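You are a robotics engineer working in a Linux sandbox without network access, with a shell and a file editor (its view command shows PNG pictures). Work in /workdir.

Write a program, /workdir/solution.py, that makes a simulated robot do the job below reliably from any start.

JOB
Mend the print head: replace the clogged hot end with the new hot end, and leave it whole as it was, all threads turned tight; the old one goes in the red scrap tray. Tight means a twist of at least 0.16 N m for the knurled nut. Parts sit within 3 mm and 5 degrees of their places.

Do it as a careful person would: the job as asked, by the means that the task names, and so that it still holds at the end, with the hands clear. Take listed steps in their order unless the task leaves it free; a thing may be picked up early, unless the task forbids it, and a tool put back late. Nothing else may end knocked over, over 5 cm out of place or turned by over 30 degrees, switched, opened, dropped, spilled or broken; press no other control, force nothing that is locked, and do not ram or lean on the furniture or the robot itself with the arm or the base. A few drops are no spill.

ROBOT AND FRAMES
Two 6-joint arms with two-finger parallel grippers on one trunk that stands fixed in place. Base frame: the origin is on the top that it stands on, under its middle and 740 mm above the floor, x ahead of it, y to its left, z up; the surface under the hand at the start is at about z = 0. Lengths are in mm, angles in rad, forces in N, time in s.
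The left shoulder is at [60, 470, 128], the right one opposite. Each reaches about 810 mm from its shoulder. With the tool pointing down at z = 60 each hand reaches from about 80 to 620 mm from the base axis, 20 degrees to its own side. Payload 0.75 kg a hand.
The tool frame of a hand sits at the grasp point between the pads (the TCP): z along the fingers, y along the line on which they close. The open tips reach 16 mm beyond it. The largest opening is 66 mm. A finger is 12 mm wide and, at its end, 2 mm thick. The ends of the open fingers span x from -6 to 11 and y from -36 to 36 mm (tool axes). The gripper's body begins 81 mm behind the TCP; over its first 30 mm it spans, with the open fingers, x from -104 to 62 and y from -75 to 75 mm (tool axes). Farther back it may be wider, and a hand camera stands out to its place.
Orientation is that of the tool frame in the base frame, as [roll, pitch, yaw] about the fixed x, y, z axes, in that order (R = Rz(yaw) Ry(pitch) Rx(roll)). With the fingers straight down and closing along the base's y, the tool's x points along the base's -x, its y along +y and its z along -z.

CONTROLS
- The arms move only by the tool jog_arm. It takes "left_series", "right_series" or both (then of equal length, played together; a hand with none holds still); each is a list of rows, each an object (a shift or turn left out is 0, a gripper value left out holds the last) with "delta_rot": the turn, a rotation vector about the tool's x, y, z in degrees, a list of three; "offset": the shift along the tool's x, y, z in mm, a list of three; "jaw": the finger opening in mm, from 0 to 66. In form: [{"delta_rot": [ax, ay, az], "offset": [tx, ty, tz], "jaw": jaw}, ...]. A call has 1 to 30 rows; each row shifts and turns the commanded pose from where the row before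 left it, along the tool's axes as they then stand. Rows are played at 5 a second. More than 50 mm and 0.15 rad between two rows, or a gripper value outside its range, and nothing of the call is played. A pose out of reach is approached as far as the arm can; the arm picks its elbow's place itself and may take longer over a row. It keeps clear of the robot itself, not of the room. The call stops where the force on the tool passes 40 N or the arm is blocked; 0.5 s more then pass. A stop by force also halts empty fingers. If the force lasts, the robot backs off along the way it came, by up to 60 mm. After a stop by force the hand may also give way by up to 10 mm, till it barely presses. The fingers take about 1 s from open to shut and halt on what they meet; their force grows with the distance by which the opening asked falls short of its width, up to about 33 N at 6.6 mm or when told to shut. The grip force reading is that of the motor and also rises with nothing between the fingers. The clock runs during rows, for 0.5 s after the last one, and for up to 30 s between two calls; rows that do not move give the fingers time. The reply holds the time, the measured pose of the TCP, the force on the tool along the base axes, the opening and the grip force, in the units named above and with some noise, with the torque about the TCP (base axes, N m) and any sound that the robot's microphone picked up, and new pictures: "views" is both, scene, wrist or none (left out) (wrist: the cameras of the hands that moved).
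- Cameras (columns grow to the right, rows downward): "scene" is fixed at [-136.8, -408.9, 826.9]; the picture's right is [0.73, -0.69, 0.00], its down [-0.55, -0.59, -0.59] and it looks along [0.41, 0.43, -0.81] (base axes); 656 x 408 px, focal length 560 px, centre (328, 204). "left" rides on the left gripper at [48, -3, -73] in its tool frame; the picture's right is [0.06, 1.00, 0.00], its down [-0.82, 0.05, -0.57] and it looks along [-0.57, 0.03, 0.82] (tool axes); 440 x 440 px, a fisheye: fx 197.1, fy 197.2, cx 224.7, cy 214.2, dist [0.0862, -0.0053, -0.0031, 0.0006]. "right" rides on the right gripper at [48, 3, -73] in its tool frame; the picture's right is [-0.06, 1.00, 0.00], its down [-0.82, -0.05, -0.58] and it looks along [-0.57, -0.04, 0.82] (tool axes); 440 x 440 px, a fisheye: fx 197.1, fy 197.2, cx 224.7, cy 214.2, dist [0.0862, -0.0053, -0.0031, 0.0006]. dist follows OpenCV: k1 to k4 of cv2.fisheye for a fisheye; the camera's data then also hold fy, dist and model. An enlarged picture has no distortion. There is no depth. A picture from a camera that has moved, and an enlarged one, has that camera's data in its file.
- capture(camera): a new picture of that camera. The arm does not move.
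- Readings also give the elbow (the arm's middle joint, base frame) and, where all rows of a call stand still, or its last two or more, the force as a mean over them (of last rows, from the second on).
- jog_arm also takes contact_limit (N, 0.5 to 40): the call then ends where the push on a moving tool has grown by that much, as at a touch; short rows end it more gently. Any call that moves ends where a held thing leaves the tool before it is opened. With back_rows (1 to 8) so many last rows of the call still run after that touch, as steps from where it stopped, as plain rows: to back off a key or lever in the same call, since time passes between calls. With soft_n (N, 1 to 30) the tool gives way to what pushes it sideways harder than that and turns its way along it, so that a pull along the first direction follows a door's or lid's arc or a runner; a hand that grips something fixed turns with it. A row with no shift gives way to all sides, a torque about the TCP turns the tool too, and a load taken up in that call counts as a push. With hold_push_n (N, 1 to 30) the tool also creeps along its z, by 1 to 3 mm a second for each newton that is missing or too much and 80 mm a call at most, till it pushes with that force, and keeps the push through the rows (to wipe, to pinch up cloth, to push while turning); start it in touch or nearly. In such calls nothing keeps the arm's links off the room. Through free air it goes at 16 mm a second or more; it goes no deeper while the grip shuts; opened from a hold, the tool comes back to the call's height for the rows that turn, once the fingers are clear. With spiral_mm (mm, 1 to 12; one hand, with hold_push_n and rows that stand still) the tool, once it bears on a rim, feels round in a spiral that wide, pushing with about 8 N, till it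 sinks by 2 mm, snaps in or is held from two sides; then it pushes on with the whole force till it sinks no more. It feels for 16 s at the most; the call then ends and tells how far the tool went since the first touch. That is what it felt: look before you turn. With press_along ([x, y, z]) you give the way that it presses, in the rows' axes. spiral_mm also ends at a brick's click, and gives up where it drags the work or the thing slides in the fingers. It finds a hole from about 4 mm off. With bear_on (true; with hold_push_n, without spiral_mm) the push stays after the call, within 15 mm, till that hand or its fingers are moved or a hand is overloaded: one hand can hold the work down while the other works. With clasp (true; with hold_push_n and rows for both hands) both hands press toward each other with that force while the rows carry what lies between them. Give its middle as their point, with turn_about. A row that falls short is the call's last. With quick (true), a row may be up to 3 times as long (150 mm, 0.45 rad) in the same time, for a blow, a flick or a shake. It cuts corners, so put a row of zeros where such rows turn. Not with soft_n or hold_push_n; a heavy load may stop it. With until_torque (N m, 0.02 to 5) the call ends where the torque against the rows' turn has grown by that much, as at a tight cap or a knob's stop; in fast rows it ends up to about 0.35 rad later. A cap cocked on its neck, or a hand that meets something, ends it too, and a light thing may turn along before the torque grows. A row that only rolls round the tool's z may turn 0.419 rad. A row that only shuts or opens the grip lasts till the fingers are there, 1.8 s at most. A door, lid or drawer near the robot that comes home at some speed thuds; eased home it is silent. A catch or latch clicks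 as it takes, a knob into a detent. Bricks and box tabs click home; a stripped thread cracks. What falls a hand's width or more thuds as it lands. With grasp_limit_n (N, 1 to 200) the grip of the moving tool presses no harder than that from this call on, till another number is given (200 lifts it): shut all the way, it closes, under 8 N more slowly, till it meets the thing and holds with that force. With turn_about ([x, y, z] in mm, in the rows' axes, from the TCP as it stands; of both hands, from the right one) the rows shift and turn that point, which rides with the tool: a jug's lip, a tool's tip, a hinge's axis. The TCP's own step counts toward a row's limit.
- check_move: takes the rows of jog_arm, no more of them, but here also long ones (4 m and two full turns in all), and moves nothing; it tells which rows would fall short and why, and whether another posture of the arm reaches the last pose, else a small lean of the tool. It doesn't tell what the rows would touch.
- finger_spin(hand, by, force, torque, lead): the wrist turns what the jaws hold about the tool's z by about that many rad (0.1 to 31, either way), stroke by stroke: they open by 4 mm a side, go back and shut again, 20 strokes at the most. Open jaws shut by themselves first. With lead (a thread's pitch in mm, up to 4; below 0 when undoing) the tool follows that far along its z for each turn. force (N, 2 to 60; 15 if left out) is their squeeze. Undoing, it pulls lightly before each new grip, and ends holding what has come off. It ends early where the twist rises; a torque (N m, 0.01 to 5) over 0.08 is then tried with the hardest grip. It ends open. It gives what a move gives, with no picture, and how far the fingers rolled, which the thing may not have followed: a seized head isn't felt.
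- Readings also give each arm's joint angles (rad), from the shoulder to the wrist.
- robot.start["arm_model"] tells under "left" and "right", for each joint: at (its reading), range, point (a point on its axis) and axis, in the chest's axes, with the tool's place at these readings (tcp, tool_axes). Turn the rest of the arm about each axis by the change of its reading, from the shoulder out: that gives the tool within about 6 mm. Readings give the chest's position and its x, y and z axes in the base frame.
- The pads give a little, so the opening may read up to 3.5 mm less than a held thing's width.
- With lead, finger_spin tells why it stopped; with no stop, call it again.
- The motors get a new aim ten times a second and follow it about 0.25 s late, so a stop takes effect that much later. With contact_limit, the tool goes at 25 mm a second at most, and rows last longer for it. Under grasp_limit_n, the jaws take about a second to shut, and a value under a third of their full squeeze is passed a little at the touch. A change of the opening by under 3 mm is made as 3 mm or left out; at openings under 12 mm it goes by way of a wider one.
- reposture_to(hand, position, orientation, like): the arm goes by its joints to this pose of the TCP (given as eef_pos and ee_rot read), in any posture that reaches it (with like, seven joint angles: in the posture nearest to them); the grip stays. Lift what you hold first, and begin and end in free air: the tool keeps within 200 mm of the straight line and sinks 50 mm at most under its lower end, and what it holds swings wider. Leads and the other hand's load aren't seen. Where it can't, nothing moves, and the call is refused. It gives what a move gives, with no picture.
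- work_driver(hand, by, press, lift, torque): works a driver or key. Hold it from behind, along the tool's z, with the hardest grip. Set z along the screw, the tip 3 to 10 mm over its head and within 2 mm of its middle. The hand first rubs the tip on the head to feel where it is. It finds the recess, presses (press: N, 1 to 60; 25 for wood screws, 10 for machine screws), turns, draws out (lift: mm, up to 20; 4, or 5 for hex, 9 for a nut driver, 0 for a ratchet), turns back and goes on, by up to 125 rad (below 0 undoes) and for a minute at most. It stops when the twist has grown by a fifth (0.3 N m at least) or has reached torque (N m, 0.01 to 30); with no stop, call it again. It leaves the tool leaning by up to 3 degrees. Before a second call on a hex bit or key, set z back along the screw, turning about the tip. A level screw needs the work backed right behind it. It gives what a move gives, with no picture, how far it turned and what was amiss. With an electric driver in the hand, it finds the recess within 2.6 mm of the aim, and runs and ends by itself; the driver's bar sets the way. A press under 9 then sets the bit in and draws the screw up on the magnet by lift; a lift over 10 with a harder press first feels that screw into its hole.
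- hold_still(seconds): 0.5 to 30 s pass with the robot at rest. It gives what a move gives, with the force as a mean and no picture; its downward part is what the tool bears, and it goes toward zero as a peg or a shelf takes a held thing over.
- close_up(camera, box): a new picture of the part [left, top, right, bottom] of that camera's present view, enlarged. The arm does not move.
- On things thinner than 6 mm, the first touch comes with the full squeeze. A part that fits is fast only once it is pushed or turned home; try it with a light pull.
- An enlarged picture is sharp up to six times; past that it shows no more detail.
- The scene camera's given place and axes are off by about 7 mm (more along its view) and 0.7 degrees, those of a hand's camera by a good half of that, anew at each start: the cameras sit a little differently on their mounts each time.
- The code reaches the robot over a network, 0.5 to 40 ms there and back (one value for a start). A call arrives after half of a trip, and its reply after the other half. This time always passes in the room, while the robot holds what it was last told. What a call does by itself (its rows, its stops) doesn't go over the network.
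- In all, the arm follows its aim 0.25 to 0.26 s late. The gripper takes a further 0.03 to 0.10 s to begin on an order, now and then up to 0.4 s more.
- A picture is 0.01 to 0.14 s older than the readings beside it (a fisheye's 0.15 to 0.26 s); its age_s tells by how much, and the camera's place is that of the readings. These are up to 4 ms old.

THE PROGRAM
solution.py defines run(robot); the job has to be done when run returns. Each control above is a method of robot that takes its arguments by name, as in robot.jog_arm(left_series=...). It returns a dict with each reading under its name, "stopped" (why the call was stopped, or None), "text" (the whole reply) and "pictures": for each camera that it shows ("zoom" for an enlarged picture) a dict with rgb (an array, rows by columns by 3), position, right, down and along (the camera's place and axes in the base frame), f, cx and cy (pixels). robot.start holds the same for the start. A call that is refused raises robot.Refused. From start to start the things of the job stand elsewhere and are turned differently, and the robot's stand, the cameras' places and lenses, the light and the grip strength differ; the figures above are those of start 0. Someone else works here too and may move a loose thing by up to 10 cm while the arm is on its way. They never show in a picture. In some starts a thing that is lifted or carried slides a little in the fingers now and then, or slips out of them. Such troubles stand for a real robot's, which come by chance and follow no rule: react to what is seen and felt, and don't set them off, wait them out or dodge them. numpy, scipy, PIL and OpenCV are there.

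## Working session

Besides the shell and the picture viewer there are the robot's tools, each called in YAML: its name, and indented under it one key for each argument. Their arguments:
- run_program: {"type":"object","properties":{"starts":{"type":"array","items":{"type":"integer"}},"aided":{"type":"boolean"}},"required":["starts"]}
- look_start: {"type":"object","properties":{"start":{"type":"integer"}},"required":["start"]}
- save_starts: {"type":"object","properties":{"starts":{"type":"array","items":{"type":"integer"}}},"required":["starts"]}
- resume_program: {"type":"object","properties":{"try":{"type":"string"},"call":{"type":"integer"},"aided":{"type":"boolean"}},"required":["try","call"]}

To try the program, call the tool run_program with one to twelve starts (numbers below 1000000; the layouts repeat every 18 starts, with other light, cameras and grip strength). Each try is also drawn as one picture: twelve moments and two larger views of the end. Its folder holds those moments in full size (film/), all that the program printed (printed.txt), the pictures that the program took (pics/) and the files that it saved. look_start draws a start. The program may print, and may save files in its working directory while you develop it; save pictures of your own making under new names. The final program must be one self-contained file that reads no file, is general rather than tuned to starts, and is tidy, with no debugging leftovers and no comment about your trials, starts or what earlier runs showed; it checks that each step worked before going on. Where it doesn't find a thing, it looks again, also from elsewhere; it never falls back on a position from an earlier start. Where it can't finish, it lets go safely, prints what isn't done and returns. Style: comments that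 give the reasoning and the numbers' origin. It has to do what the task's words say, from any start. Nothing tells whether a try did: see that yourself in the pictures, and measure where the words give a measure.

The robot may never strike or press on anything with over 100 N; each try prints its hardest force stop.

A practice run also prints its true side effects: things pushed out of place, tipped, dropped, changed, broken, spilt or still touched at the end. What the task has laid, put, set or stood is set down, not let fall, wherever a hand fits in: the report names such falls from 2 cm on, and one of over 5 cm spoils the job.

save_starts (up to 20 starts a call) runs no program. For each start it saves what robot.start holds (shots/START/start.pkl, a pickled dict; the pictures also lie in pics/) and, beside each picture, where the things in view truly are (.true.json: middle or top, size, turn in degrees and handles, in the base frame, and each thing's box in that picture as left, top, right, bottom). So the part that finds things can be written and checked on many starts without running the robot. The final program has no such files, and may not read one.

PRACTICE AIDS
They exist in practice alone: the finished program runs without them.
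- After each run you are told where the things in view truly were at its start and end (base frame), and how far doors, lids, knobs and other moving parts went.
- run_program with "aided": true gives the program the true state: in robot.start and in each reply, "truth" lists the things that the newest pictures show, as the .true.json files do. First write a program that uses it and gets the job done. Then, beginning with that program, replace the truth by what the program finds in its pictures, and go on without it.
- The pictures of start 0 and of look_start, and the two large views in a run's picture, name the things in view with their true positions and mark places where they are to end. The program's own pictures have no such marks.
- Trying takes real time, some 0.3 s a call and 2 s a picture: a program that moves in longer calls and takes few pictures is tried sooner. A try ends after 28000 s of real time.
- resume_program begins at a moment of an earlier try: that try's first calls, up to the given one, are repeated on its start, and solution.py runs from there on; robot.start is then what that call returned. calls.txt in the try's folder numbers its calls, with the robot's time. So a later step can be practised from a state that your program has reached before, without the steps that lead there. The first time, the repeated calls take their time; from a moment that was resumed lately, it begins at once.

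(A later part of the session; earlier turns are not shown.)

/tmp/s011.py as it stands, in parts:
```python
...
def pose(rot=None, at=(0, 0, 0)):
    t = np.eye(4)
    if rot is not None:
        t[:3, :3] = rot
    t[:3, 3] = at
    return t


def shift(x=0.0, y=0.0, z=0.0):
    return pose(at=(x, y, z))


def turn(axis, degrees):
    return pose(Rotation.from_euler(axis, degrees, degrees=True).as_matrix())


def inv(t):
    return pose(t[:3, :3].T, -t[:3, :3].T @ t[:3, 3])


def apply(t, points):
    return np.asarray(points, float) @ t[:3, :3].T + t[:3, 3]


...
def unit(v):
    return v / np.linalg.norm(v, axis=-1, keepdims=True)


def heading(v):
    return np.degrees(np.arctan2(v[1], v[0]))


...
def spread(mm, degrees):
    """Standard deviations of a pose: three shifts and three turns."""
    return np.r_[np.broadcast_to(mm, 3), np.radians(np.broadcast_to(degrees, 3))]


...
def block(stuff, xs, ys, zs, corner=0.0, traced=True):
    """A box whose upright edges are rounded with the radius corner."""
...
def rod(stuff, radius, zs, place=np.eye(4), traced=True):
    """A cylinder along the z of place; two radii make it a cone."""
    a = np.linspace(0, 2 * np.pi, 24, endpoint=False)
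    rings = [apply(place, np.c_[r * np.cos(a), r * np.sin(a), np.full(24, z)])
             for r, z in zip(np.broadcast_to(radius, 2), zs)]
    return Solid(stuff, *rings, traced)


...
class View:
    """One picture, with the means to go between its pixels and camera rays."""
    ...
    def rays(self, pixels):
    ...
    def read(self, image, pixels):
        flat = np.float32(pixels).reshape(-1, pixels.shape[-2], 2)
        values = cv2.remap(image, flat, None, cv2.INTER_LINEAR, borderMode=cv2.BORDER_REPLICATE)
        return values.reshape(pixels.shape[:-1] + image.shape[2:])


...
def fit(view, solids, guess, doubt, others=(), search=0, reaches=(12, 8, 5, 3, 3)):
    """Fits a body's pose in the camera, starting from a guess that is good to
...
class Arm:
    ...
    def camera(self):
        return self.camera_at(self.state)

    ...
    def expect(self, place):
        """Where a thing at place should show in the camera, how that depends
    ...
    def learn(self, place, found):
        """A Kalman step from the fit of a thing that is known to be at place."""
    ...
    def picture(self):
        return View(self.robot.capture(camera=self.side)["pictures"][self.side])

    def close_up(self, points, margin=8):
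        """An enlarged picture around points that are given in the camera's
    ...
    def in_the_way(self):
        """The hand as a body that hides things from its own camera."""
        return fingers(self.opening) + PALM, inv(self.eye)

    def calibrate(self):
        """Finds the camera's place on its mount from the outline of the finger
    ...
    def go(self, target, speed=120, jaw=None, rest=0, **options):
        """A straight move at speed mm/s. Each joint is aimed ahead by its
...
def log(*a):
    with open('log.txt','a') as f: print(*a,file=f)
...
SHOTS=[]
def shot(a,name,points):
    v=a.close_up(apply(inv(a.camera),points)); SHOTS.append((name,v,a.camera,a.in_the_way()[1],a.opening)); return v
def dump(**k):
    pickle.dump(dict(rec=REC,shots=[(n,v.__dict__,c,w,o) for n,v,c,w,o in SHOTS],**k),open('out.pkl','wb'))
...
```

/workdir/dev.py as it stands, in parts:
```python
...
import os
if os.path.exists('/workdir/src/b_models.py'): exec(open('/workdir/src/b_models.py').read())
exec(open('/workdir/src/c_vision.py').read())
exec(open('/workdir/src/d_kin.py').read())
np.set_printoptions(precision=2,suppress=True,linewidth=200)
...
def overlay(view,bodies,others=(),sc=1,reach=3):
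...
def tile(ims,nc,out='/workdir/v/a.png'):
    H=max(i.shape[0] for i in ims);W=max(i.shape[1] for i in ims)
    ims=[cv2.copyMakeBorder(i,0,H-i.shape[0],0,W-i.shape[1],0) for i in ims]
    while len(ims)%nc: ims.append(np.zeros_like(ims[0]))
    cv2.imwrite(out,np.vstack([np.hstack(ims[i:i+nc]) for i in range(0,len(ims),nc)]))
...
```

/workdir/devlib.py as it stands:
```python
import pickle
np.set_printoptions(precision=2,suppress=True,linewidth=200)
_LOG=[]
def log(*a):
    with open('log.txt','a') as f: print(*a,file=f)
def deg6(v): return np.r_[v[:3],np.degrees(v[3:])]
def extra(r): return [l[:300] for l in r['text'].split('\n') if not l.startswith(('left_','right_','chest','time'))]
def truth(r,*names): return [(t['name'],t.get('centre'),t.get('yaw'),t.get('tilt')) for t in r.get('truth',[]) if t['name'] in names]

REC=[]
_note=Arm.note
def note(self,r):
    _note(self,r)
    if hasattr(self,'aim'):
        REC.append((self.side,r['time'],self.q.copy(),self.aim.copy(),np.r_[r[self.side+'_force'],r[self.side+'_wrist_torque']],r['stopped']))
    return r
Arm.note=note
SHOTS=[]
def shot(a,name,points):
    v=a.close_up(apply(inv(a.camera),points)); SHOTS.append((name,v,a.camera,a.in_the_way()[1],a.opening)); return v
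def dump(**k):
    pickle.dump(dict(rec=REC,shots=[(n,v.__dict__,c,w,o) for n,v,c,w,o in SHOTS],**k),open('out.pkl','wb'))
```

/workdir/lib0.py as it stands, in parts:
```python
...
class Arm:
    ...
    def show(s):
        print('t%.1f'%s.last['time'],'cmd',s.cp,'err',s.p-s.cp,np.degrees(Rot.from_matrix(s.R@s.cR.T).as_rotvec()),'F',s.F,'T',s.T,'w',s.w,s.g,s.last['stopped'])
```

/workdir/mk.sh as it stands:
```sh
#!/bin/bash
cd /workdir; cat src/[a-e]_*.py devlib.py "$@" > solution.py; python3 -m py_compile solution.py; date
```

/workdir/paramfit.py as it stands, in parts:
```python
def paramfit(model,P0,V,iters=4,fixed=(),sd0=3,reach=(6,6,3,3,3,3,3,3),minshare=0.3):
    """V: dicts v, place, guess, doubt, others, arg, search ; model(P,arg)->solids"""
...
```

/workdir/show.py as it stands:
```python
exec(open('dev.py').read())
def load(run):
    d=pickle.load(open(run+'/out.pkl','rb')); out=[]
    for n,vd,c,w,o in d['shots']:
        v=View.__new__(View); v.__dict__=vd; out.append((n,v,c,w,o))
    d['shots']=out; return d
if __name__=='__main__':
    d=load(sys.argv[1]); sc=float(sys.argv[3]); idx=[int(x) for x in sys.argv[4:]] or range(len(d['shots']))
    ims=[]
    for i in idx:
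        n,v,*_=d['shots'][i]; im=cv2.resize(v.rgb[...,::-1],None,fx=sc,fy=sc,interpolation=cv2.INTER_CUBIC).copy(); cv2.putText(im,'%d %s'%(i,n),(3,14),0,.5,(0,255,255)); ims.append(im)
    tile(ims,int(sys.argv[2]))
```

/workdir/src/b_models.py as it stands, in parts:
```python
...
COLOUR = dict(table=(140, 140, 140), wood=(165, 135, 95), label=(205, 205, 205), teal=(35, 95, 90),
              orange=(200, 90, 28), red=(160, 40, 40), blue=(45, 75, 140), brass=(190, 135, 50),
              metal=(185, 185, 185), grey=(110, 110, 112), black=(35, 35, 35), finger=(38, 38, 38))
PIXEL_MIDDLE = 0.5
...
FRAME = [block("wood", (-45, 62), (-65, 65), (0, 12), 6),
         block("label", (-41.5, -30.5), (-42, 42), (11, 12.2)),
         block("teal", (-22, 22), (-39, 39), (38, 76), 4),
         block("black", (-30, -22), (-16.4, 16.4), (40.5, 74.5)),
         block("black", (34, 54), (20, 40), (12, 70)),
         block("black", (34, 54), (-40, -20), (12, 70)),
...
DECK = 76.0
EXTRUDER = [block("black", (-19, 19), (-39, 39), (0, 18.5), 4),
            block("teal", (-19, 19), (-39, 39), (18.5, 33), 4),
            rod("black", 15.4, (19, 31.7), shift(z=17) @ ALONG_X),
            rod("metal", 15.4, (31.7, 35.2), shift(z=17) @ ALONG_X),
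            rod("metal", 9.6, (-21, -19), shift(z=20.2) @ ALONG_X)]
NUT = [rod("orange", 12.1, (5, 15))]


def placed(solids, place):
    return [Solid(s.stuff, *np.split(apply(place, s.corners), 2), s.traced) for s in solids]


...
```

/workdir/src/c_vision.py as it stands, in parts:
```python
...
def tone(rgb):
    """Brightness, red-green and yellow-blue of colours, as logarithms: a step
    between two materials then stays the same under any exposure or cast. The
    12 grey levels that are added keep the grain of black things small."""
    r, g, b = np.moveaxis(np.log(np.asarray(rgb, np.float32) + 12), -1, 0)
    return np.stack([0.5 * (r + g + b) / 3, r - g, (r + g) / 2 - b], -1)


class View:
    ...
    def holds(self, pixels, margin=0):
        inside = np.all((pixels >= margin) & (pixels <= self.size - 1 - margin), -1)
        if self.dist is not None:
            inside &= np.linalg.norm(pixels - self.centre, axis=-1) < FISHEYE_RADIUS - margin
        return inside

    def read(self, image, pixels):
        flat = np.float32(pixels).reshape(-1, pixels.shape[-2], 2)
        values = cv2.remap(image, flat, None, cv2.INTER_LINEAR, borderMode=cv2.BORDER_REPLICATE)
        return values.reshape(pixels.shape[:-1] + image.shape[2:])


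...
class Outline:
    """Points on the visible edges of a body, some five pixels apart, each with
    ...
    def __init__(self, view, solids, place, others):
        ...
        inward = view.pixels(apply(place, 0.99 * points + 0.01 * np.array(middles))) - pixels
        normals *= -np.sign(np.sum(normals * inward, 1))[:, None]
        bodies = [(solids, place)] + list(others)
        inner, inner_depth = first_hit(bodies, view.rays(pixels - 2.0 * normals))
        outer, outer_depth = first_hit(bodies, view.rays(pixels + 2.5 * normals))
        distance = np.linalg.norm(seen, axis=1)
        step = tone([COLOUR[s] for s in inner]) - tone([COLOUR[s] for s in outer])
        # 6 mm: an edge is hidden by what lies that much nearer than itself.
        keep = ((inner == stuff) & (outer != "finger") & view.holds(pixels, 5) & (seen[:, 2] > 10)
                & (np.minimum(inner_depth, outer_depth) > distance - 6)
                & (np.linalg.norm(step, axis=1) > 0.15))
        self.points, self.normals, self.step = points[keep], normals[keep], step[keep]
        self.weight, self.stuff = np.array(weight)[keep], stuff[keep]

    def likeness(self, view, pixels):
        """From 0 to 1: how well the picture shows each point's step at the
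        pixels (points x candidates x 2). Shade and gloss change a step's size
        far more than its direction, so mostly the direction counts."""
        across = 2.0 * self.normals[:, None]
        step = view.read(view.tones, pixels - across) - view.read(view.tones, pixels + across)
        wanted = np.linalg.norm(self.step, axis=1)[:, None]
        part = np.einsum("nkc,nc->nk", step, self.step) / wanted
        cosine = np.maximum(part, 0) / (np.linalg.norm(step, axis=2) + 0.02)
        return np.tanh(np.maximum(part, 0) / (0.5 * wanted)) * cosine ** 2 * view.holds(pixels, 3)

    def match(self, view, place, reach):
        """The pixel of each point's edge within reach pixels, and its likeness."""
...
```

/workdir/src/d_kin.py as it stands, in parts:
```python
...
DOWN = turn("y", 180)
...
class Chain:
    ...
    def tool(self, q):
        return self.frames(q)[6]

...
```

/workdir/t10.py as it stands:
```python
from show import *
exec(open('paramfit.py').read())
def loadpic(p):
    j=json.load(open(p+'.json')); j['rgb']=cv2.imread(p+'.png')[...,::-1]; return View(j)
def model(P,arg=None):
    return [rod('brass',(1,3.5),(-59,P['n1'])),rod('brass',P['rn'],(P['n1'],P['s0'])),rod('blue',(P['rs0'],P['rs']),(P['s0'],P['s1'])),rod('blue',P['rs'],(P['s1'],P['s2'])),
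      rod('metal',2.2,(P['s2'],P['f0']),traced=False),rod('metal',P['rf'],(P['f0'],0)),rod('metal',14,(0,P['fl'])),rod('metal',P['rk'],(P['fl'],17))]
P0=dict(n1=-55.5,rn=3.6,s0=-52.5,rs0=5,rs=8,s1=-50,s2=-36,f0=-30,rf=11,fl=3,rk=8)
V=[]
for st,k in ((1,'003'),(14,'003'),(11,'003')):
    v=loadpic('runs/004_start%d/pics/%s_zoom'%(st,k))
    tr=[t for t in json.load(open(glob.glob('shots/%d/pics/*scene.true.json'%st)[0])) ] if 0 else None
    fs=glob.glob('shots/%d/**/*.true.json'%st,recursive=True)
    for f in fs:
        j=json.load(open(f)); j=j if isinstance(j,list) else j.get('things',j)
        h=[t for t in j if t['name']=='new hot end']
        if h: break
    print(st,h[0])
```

```bash
cd /workdir; python3 - <<'E'
s=open('t10.py').read()
s=s[:s.index('V=[]')]+'''
V=[]
def lying(c,az,tilt=84): return shift(*c)@turn('z',az)@turn('y',tilt)@shift(z=21)
for st,tip,top in ((14,(398,103),(387,288)),(11,(226,343),(433,195))):
    v=loadpic('runs/004_start%d/pics/003_zoom'%st); c=v.told
    def onz(u,z):
        r=c[:3,:3]@v.rays(np.array(u,float)); return c[:3,3]+r*(z-c[2,3])/r[2]
    a,b=onz(tip,8),onz(top,16); print(np.linalg.norm(a-b))
    g=inv(c)@lying((a+b)/2,heading(b-a))
    V.append(dict(v=v,guess=g,doubt=spread(3,(4,4,.1)),others=[],arg=None,search=6))
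P=paramfit(model,P0,V,iters=6)
print([e['fit'].share for e in V])
tile([overlay(e['v'],[(model(P),e['place'])],sc=1.3) for e in V],2)
'''
open('t10.py','w').write(s)
E
python3 t10.py
```

```text
75.91350451114292
75.10858942317743
n1=-55.77(0.46) rn=3.50(0.15) s0=-52.55(0.33) rs0=5.33(0.38) rs=7.37(0.06) s1=-49.88(0.43) s2=-36.23(0.36) f0=-30.05(2.03) rf=10.98(1.15) fl=3.00(3.00) rk=8.00(3.00)
[np.float64(1.0), np.float64(0.9850376087172938)]
```

View /workdir/v/a.png

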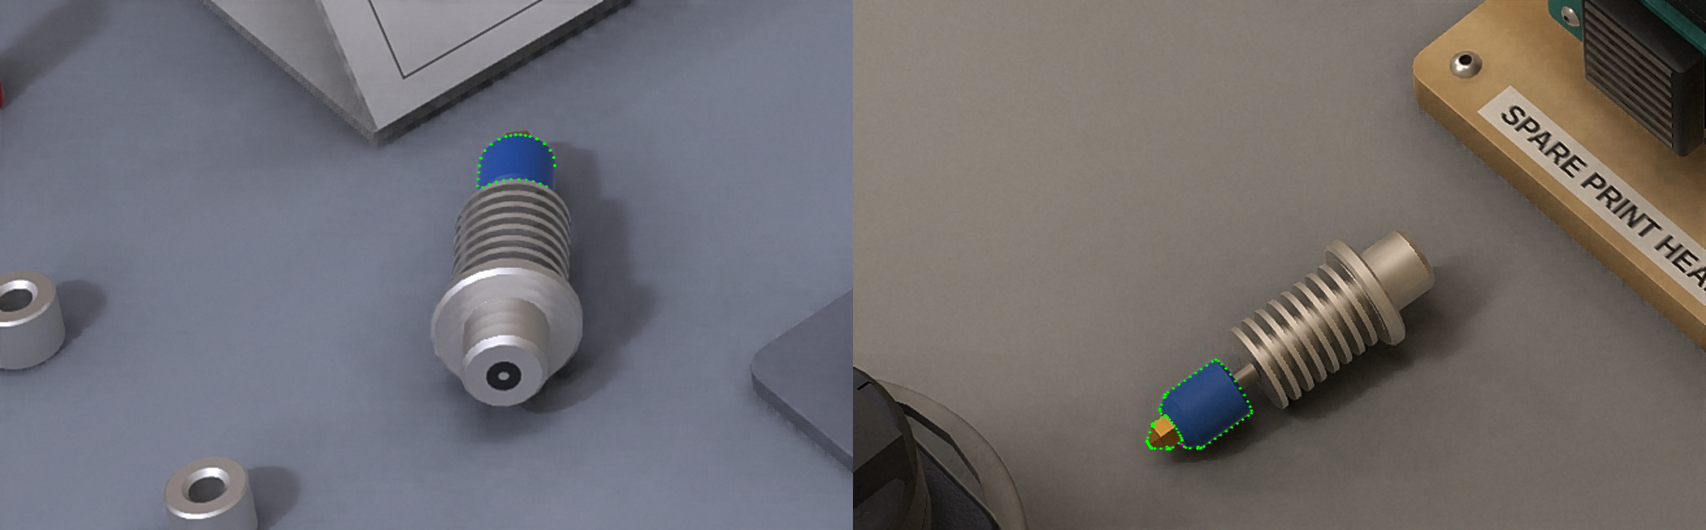

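```bash
cd /workdir
python3 - <<'E'
s=open('src/c_vision.py').read()
s=s.replace('''        keep = ((inner == stuff) & (outer != "finger") & view.holds(pixels, 5) & (seen[:, 2] > 10)
                & (np.minimum(inner_depth, outer_depth) > distance - 6)
                & (np.linalg.norm(step, axis=1) > 0.15))
        self.points, self.normals, self.step = points[keep], normals[keep], step[keep]
        self.weight, self.stuff = np.array(weight)[keep], stuff[keep]
''','''        size = np.linalg.norm(step, axis=1)
        # Polished metal may look lighter or darker than a grey that it borders.
        either = (stuff == "shiny") & (size < 0.3)
        keep = ((inner == stuff) & (outer != "finger") & view.holds(pixels, 5) & (seen[:, 2] > 10)
                & (np.minimum(inner_depth, outer_depth) > distance - 6) & (either | (size > 0.15)))
        self.points, self.normals, self.step = points[keep], normals[keep], step[keep]
        self.weight, self.either = np.array(weight)[keep], either[keep]
''')
s=s.replace('''        wanted = np.linalg.norm(self.step, axis=1)[:, None]
        part = np.einsum("nkc,nc->nk", step, self.step) / wanted
        cosine = np.maximum(part, 0) / (np.linalg.norm(step, axis=2) + 0.02)
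        return np.tanh(np.maximum(part, 0) / (0.5 * wanted)) * cosine ** 2 * view.holds(pixels, 3)
''','''        size, wanted = np.linalg.norm(step, axis=2), np.linalg.norm(self.step, axis=1)[:, None] + 1e-6
        part = np.maximum(np.einsum("nkc,nc->nk", step, self.step) / wanted, 0)
        like = np.tanh(part / (0.5 * wanted)) * (part / (size + 0.02)) ** 2
        return np.where(self.either[:, None], 0.7 * np.tanh(size / 0.12), like) * view.holds(pixels, 3)
''')
open('src/c_vision.py','w').write(s)
s=open('src/b_models.py').read()
s=s.replace('metal=(185, 185, 185),','metal=(185, 185, 185), shiny=(160, 160, 160),\n             ')
s=s.replace('''NUT = [rod("orange", 12.1, (5, 15))]
''','''NUT = [rod("orange", 12.1, (5, 15))]
# A hot end's frame lies under its flange, z toward the neck.
HOT_END = [rod("brass", (1, 3.5), (-59, -55.8)), rod("brass", 3.5, (-55.8, -52.5)),
           rod("blue", (5.3, 7.4), (-52.5, -49.9)), rod("blue", 7.4, (-49.9, -36.2)),
           rod("shiny", 10.8, (-30, 0)), rod("shiny", 14, (0, 3)), rod("shiny", 8, (3, 17))]
''')
open('src/b_models.py','w').write(s)
s=open('t10.py').read().replace("'metal'","'shiny'")
open('t10.py','w').write(s)
E
python3 t10.py
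```

```text
75.91350451114292
75.10858942317743
n1=-54.72(0.46) rn=3.50(0.16) s0=-51.67(0.21) rs0=5.41(0.26) rs=7.39(0.06) s1=-48.80(0.30) s2=-35.23(0.19) f0=-29.35(0.20) rf=10.77(0.07) fl=2.94(0.14) rk=7.48(0.08)
[np.float64(0.7022565258243818), np.float64(0.7606626954600383)]
```

View /workdir/v/a.png

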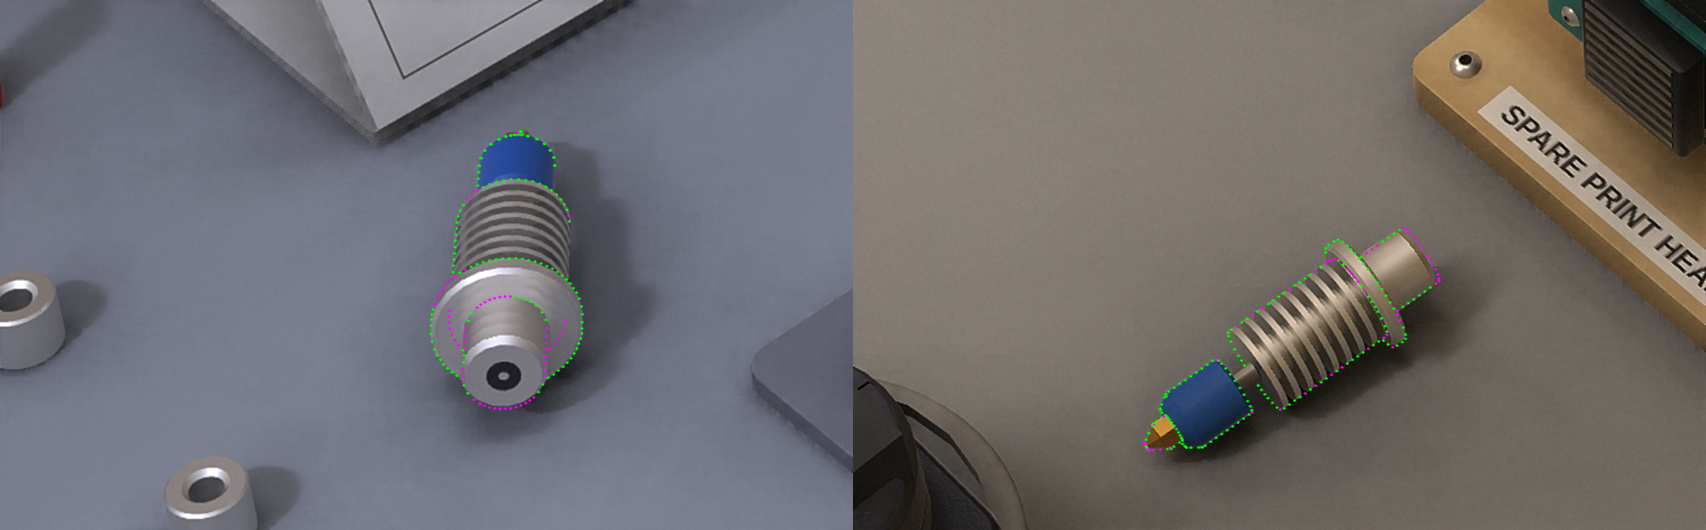

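```bash
cd /workdir; python3 - <<'E'
s=open('src/c_vision.py').read()
s=s.replace('''either = (stuff == "shiny") & (size < 0.3)''','''either = (stuff == "shiny") & (outer != "shiny") & (size < 0.3)''')
s=s.replace('''    def read(self, image, pixels):''','''    def coloured(self, stuff):
        """The pixels of a material's hue, within 17 degrees and at least half
        as strong, after taking off the cast that the grey things show."""
        chroma = self.tones[..., 1:]
        grey = (np.linalg.norm(chroma, axis=2) < 0.35) & (self.smooth.min(2) > 45)
        chroma = chroma - (np.median(chroma[grey], 0) if grey.any() else 0)
        wanted = tone(COLOUR[stuff])[1:]
        part = chroma @ unit(wanted)
        return (part > 0.45 * np.linalg.norm(wanted)) & (part > 0.956 * np.linalg.norm(chroma, axis=2))

    def on_level(self, camera, pixels, height):
        """Where the rays of pixels meet the level plane at a height."""
        rays = self.rays(pixels) @ camera[:3, :3].T
        return camera[:3, 3] + rays * (height - camera[2, 3]) / np.minimum(rays[..., 2:], -0.02)

    def patches(self, camera, stuff, height):
        """Each patch of a colour as its pixels' places on a level plane, and
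        its area there (mm2)."""
        labels, _ = ndimage.label(ndimage.binary_opening(self.coloured(stuff), np.ones((2, 2))))
        found = []
        for number, window in enumerate(ndimage.find_objects(labels), 1):
            pixels = np.argwhere(labels[window] == number)[:, ::-1] + [window[1].start, window[0].start]
            cell = self.on_level(camera, pixels.mean(0) + np.array([[0, 0], [1, 0], [0, 1]]), height)
            area = len(pixels) * np.linalg.norm(np.cross(cell[1] - cell[0], cell[2] - cell[0]))
            found.append((self.on_level(camera, pixels, height), area))
        return found

    def read(self, image, pixels):''')
s+='''

def merit(view, solids, place, others=()):
    """From 0 to 1: how well the picture shows a body at about this pose."""
    outline = Outline(view, solids, place, others)
    if len(outline.points) < 8:
        return 0.0
    return outline.weight @ outline.match(view, place, 4)[1] / outline.weight.sum()
'''
open('src/c_vision.py','w').write(s)
s=open('src/b_models.py').read()
s+='''
TRAY = [block("red", (-65, 65), (-50, 50), (0, 32), 8)]
WHOLE_HEAD = (FRAME + placed(EXTRUDER, shift(z=DECK))
              + placed(NUT, shift(0, 28, 109)) + placed(NUT, shift(0, -28, 109)))
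'''
open('src/b_models.py','w').write(s)
E
cat > t11.py <<'E'
exec(open('dev.py').read())
import itertools
def tru(st):
    T={}
    for f in glob.glob('shots/%d/**/*.true.json'%st,recursive=True):
        j=json.load(open(f)); j=j if isinstance(j,list) else j.get('things',j)
        for t in j: T[t['name']]=t
    return T
if __name__=='__main__':
  for st in range(18):
    s=pickle.load(open('shots/%d/start.pkl'%st,'rb')); T=tru(st)
    print(st,'head',T['extruder']['centre'][:2],'hot',T['new hot end']['centre'][:2],'tray',T['red scrap tray']['centre'][:2],T['red scrap tray']['yaw'],'leaf',T['print head leaflet']['centre'][:2],T['print head leaflet']['yaw'],'L',np.round(s['left_eef_pos']),'R',np.round(s['right_eef_pos']))
E
python3 t11.py
```

```text
0 head [198.0, -40.0] hot [278.0, 55.0] tray [206.0, -215.0] -87.0 leaf [499.0, -132.0] -99.0 L [286.  44. 270.] R [ 329. -258.  273.]
1 head [248.0, -40.0] hot [260.0, 49.0] tray [256.0, -215.0] -87.0 leaf [566.0, -91.0] -103.0 L [278.  78. 271.] R [ 304. -180.  272.]
2 head [248.0, -40.0] hot [117.0, 96.0] tray [256.0, -215.0] -87.0 leaf [501.0, -161.0] -102.0 L [277.  84. 271.] R [ 280. -218.  303.]
3 head [248.0, -40.0] hot [286.0, 130.0] tray [256.0, -215.0] -87.0 leaf [460.0, -51.0] -92.0 L [282.  64. 271.] R [ 290. -204.  311.]
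4 head [248.0, -90.0] hot [128.0, -142.0] tray [269.0, -208.0] -176.0 leaf [501.0, -111.0] -76.0 L [300. 472. 310.] R [ 282. -310.  316.]
5 head [198.0, -90.0] hot [299.0, 89.0] tray [206.0, -265.0] -87.0 leaf [487.0, -152.0] -92.0 L [300. 471. 324.] R [ 293. -300.  335.]Traceback (most recent call last):
  File "/workdir/t11.py", line 12, in <module>
    print(st,'head',T['extruder']['centre'][:2],'hot',T['new hot end']['centre'][:2],'tray',T['red scrap tray']['centre'][:2],T['red scrap tray']['yaw'],'leaf',T['print head leaflet']['centre'][:2],T['print head leaflet']['yaw'],'L',np.round(s['left_eef_pos']),'R',np.round(s['right_eef_pos']))
                                                                                                                                                                ~^^^^^^^^^^^^^^^^^^^^^^
KeyError: 'print head leaflet'
```

```bash
cd /workdir; cat > src/f_bench.py <<'E'


# ---------------------------------------------------------------------------
# The bench: what stands where, and how it is found.
# ---------------------------------------------------------------------------


def levelled(place):
    """The same place and heading, flat on the table."""
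    return shift(*place[:2, 3]) @ turn("z", heading(place[:3, 0]))


def corners(solids, place):
    return apply(place, np.vstack([s.corners for s in solids]))


def lying(sock, azimuth, tilt=84.0):
    """A hot end with its sock's middle at a point and its neck toward the
    azimuth. On a table it rests on flange and fins, 84 degrees from upright."""
    return shift(*sock) @ turn("z", azimuth) @ turn("y", tilt) @ shift(z=44)


def head_guesses(view, camera):
    """Places for the print head: two orange patches as far apart as its nuts,
    with teal between them. Which side the rail is on is left open."""
    nuts = [points.mean(0) for points, area in view.patches(camera, "orange", 121) if 250 < area < 1400]
    teal = ndimage.binary_dilation(view.coloured("teal"), iterations=3).astype(np.float32)
    for a in nuts:
        for b in nuts:
            deck = np.linspace(a, b, 9)[2:-2] - 12 * Z
            if abs(np.linalg.norm(a - b) - 56) < 9 and view.read(teal, view.pixels(apply(inv(camera), deck))).mean() > 0.4:
                yield shift(*(a + b)[:2] / 2) @ turn("z", heading(a - b) - 90)
E
cat > exp.py <<'E'
def tr(robot):
    T={t['name']:t for t in robot.start['truth']}
    return T
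def run(robot):
  try: run2(robot)
  finally: dump()
def run2(robot):
    a=Arm(robot,'right'); l=Arm(robot,'left')
    l.go(shift(270,170,250)@DOWN,speed=200,rest=1)
    a.go(shift(270,-170,250)@DOWN,speed=200,rest=2)
    H=None; T={}
    for arm in (a,l):
        ok=arm.calibrate(); v=arm.picture()
        r=robot.capture(camera='scene') if arm is a else r
        T.update({t['name']:t for t in r['truth']})
        if H is None:
            best=None
            for g in head_guesses(v,arm.camera):
                f=fit(v,WHOLE_HEAD,inv(arm.camera)@g,spread(8,4),[arm.in_the_way()],search=9)
                log('guess',g[:2,3],heading(g[:3,0]).round(),f.share.__round__(2),round(f.count))
                if best is None or f.share>best.share: best=f
            H=levelled(arm.camera@best.place); arm.learn(H,best)
        else:
            seen,_,sd=arm.expect(H); f=fit(v,WHOLE_HEAD,seen,sd*2,[arm.in_the_way()],search=24)
            if f.share>.5: arm.learn(H,f)
            log('left',f.share.__round__(2))
        seen,_,sd=arm.expect(H); z=arm.close_up(corners(WHOLE_HEAD,seen)); f=fit(z,WHOLE_HEAD,seen,sd*2+spread(1,.3),[arm.in_the_way()])
        if f.share>.5: arm.learn(H,f)
        log(arm.side,ok,arm.mount[:3,3],'zoom %.2f'%f.share,H[:2,3],heading(H[:3,0]).round(1),arm.state[12:15])
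        SHOTS.append(('survey',v,arm.camera,arm.in_the_way()[1],arm.opening))
    SHOTS.append(('scene',View(r['pictures']['scene']),View(r['pictures']['scene']).told,None,0))
    T.update(tr(robot)); H0=shift(*(np.array(T['extruder']['centre'])*[1,1,0]+[-7,0,0]))
    c=apply(H@inv(H0),T['new hot end']['centre'])
    arm,other=(a,l) if c[1]<20 else (l,a)
    shot(arm,'far',c+np.array([[-60,-60,0],[60,60,0],[60,-60,0],[-60,60,0]]))
    other.go(shift(260,330*np.sign(other.tool[1,3]),250)@DOWN,speed=200)
    x=np.clip(c[0],140,280)
    arm.go(shift(x,c[1],200)@DOWN,speed=200); arm.go(shift(x,c[1],160)@DOWN,speed=200,rest=2)
    shot(arm,'near',c+np.array([[-50,-50,0],[50,50,0],[50,-50,0],[-50,50,0]]))
    SHOTS.append(('raw',arm.picture(),arm.camera,arm.in_the_way()[1],arm.opening))
    pickle.dump(dict(H=H,H0=H0,T=T),open('meta.pkl','wb'))
E
sed -i 's/\[a-e\]_/[a-z]_/' mk.sh; sed -i "s#^exec(open('/workdir/src/d_kin.py').read())#for _f in sorted(glob.glob('/workdir/src/[d-z]_*.py')): exec(open(_f).read())#" dev.py; ./mk.sh exp.py
```

```text
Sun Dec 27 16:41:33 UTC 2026
```

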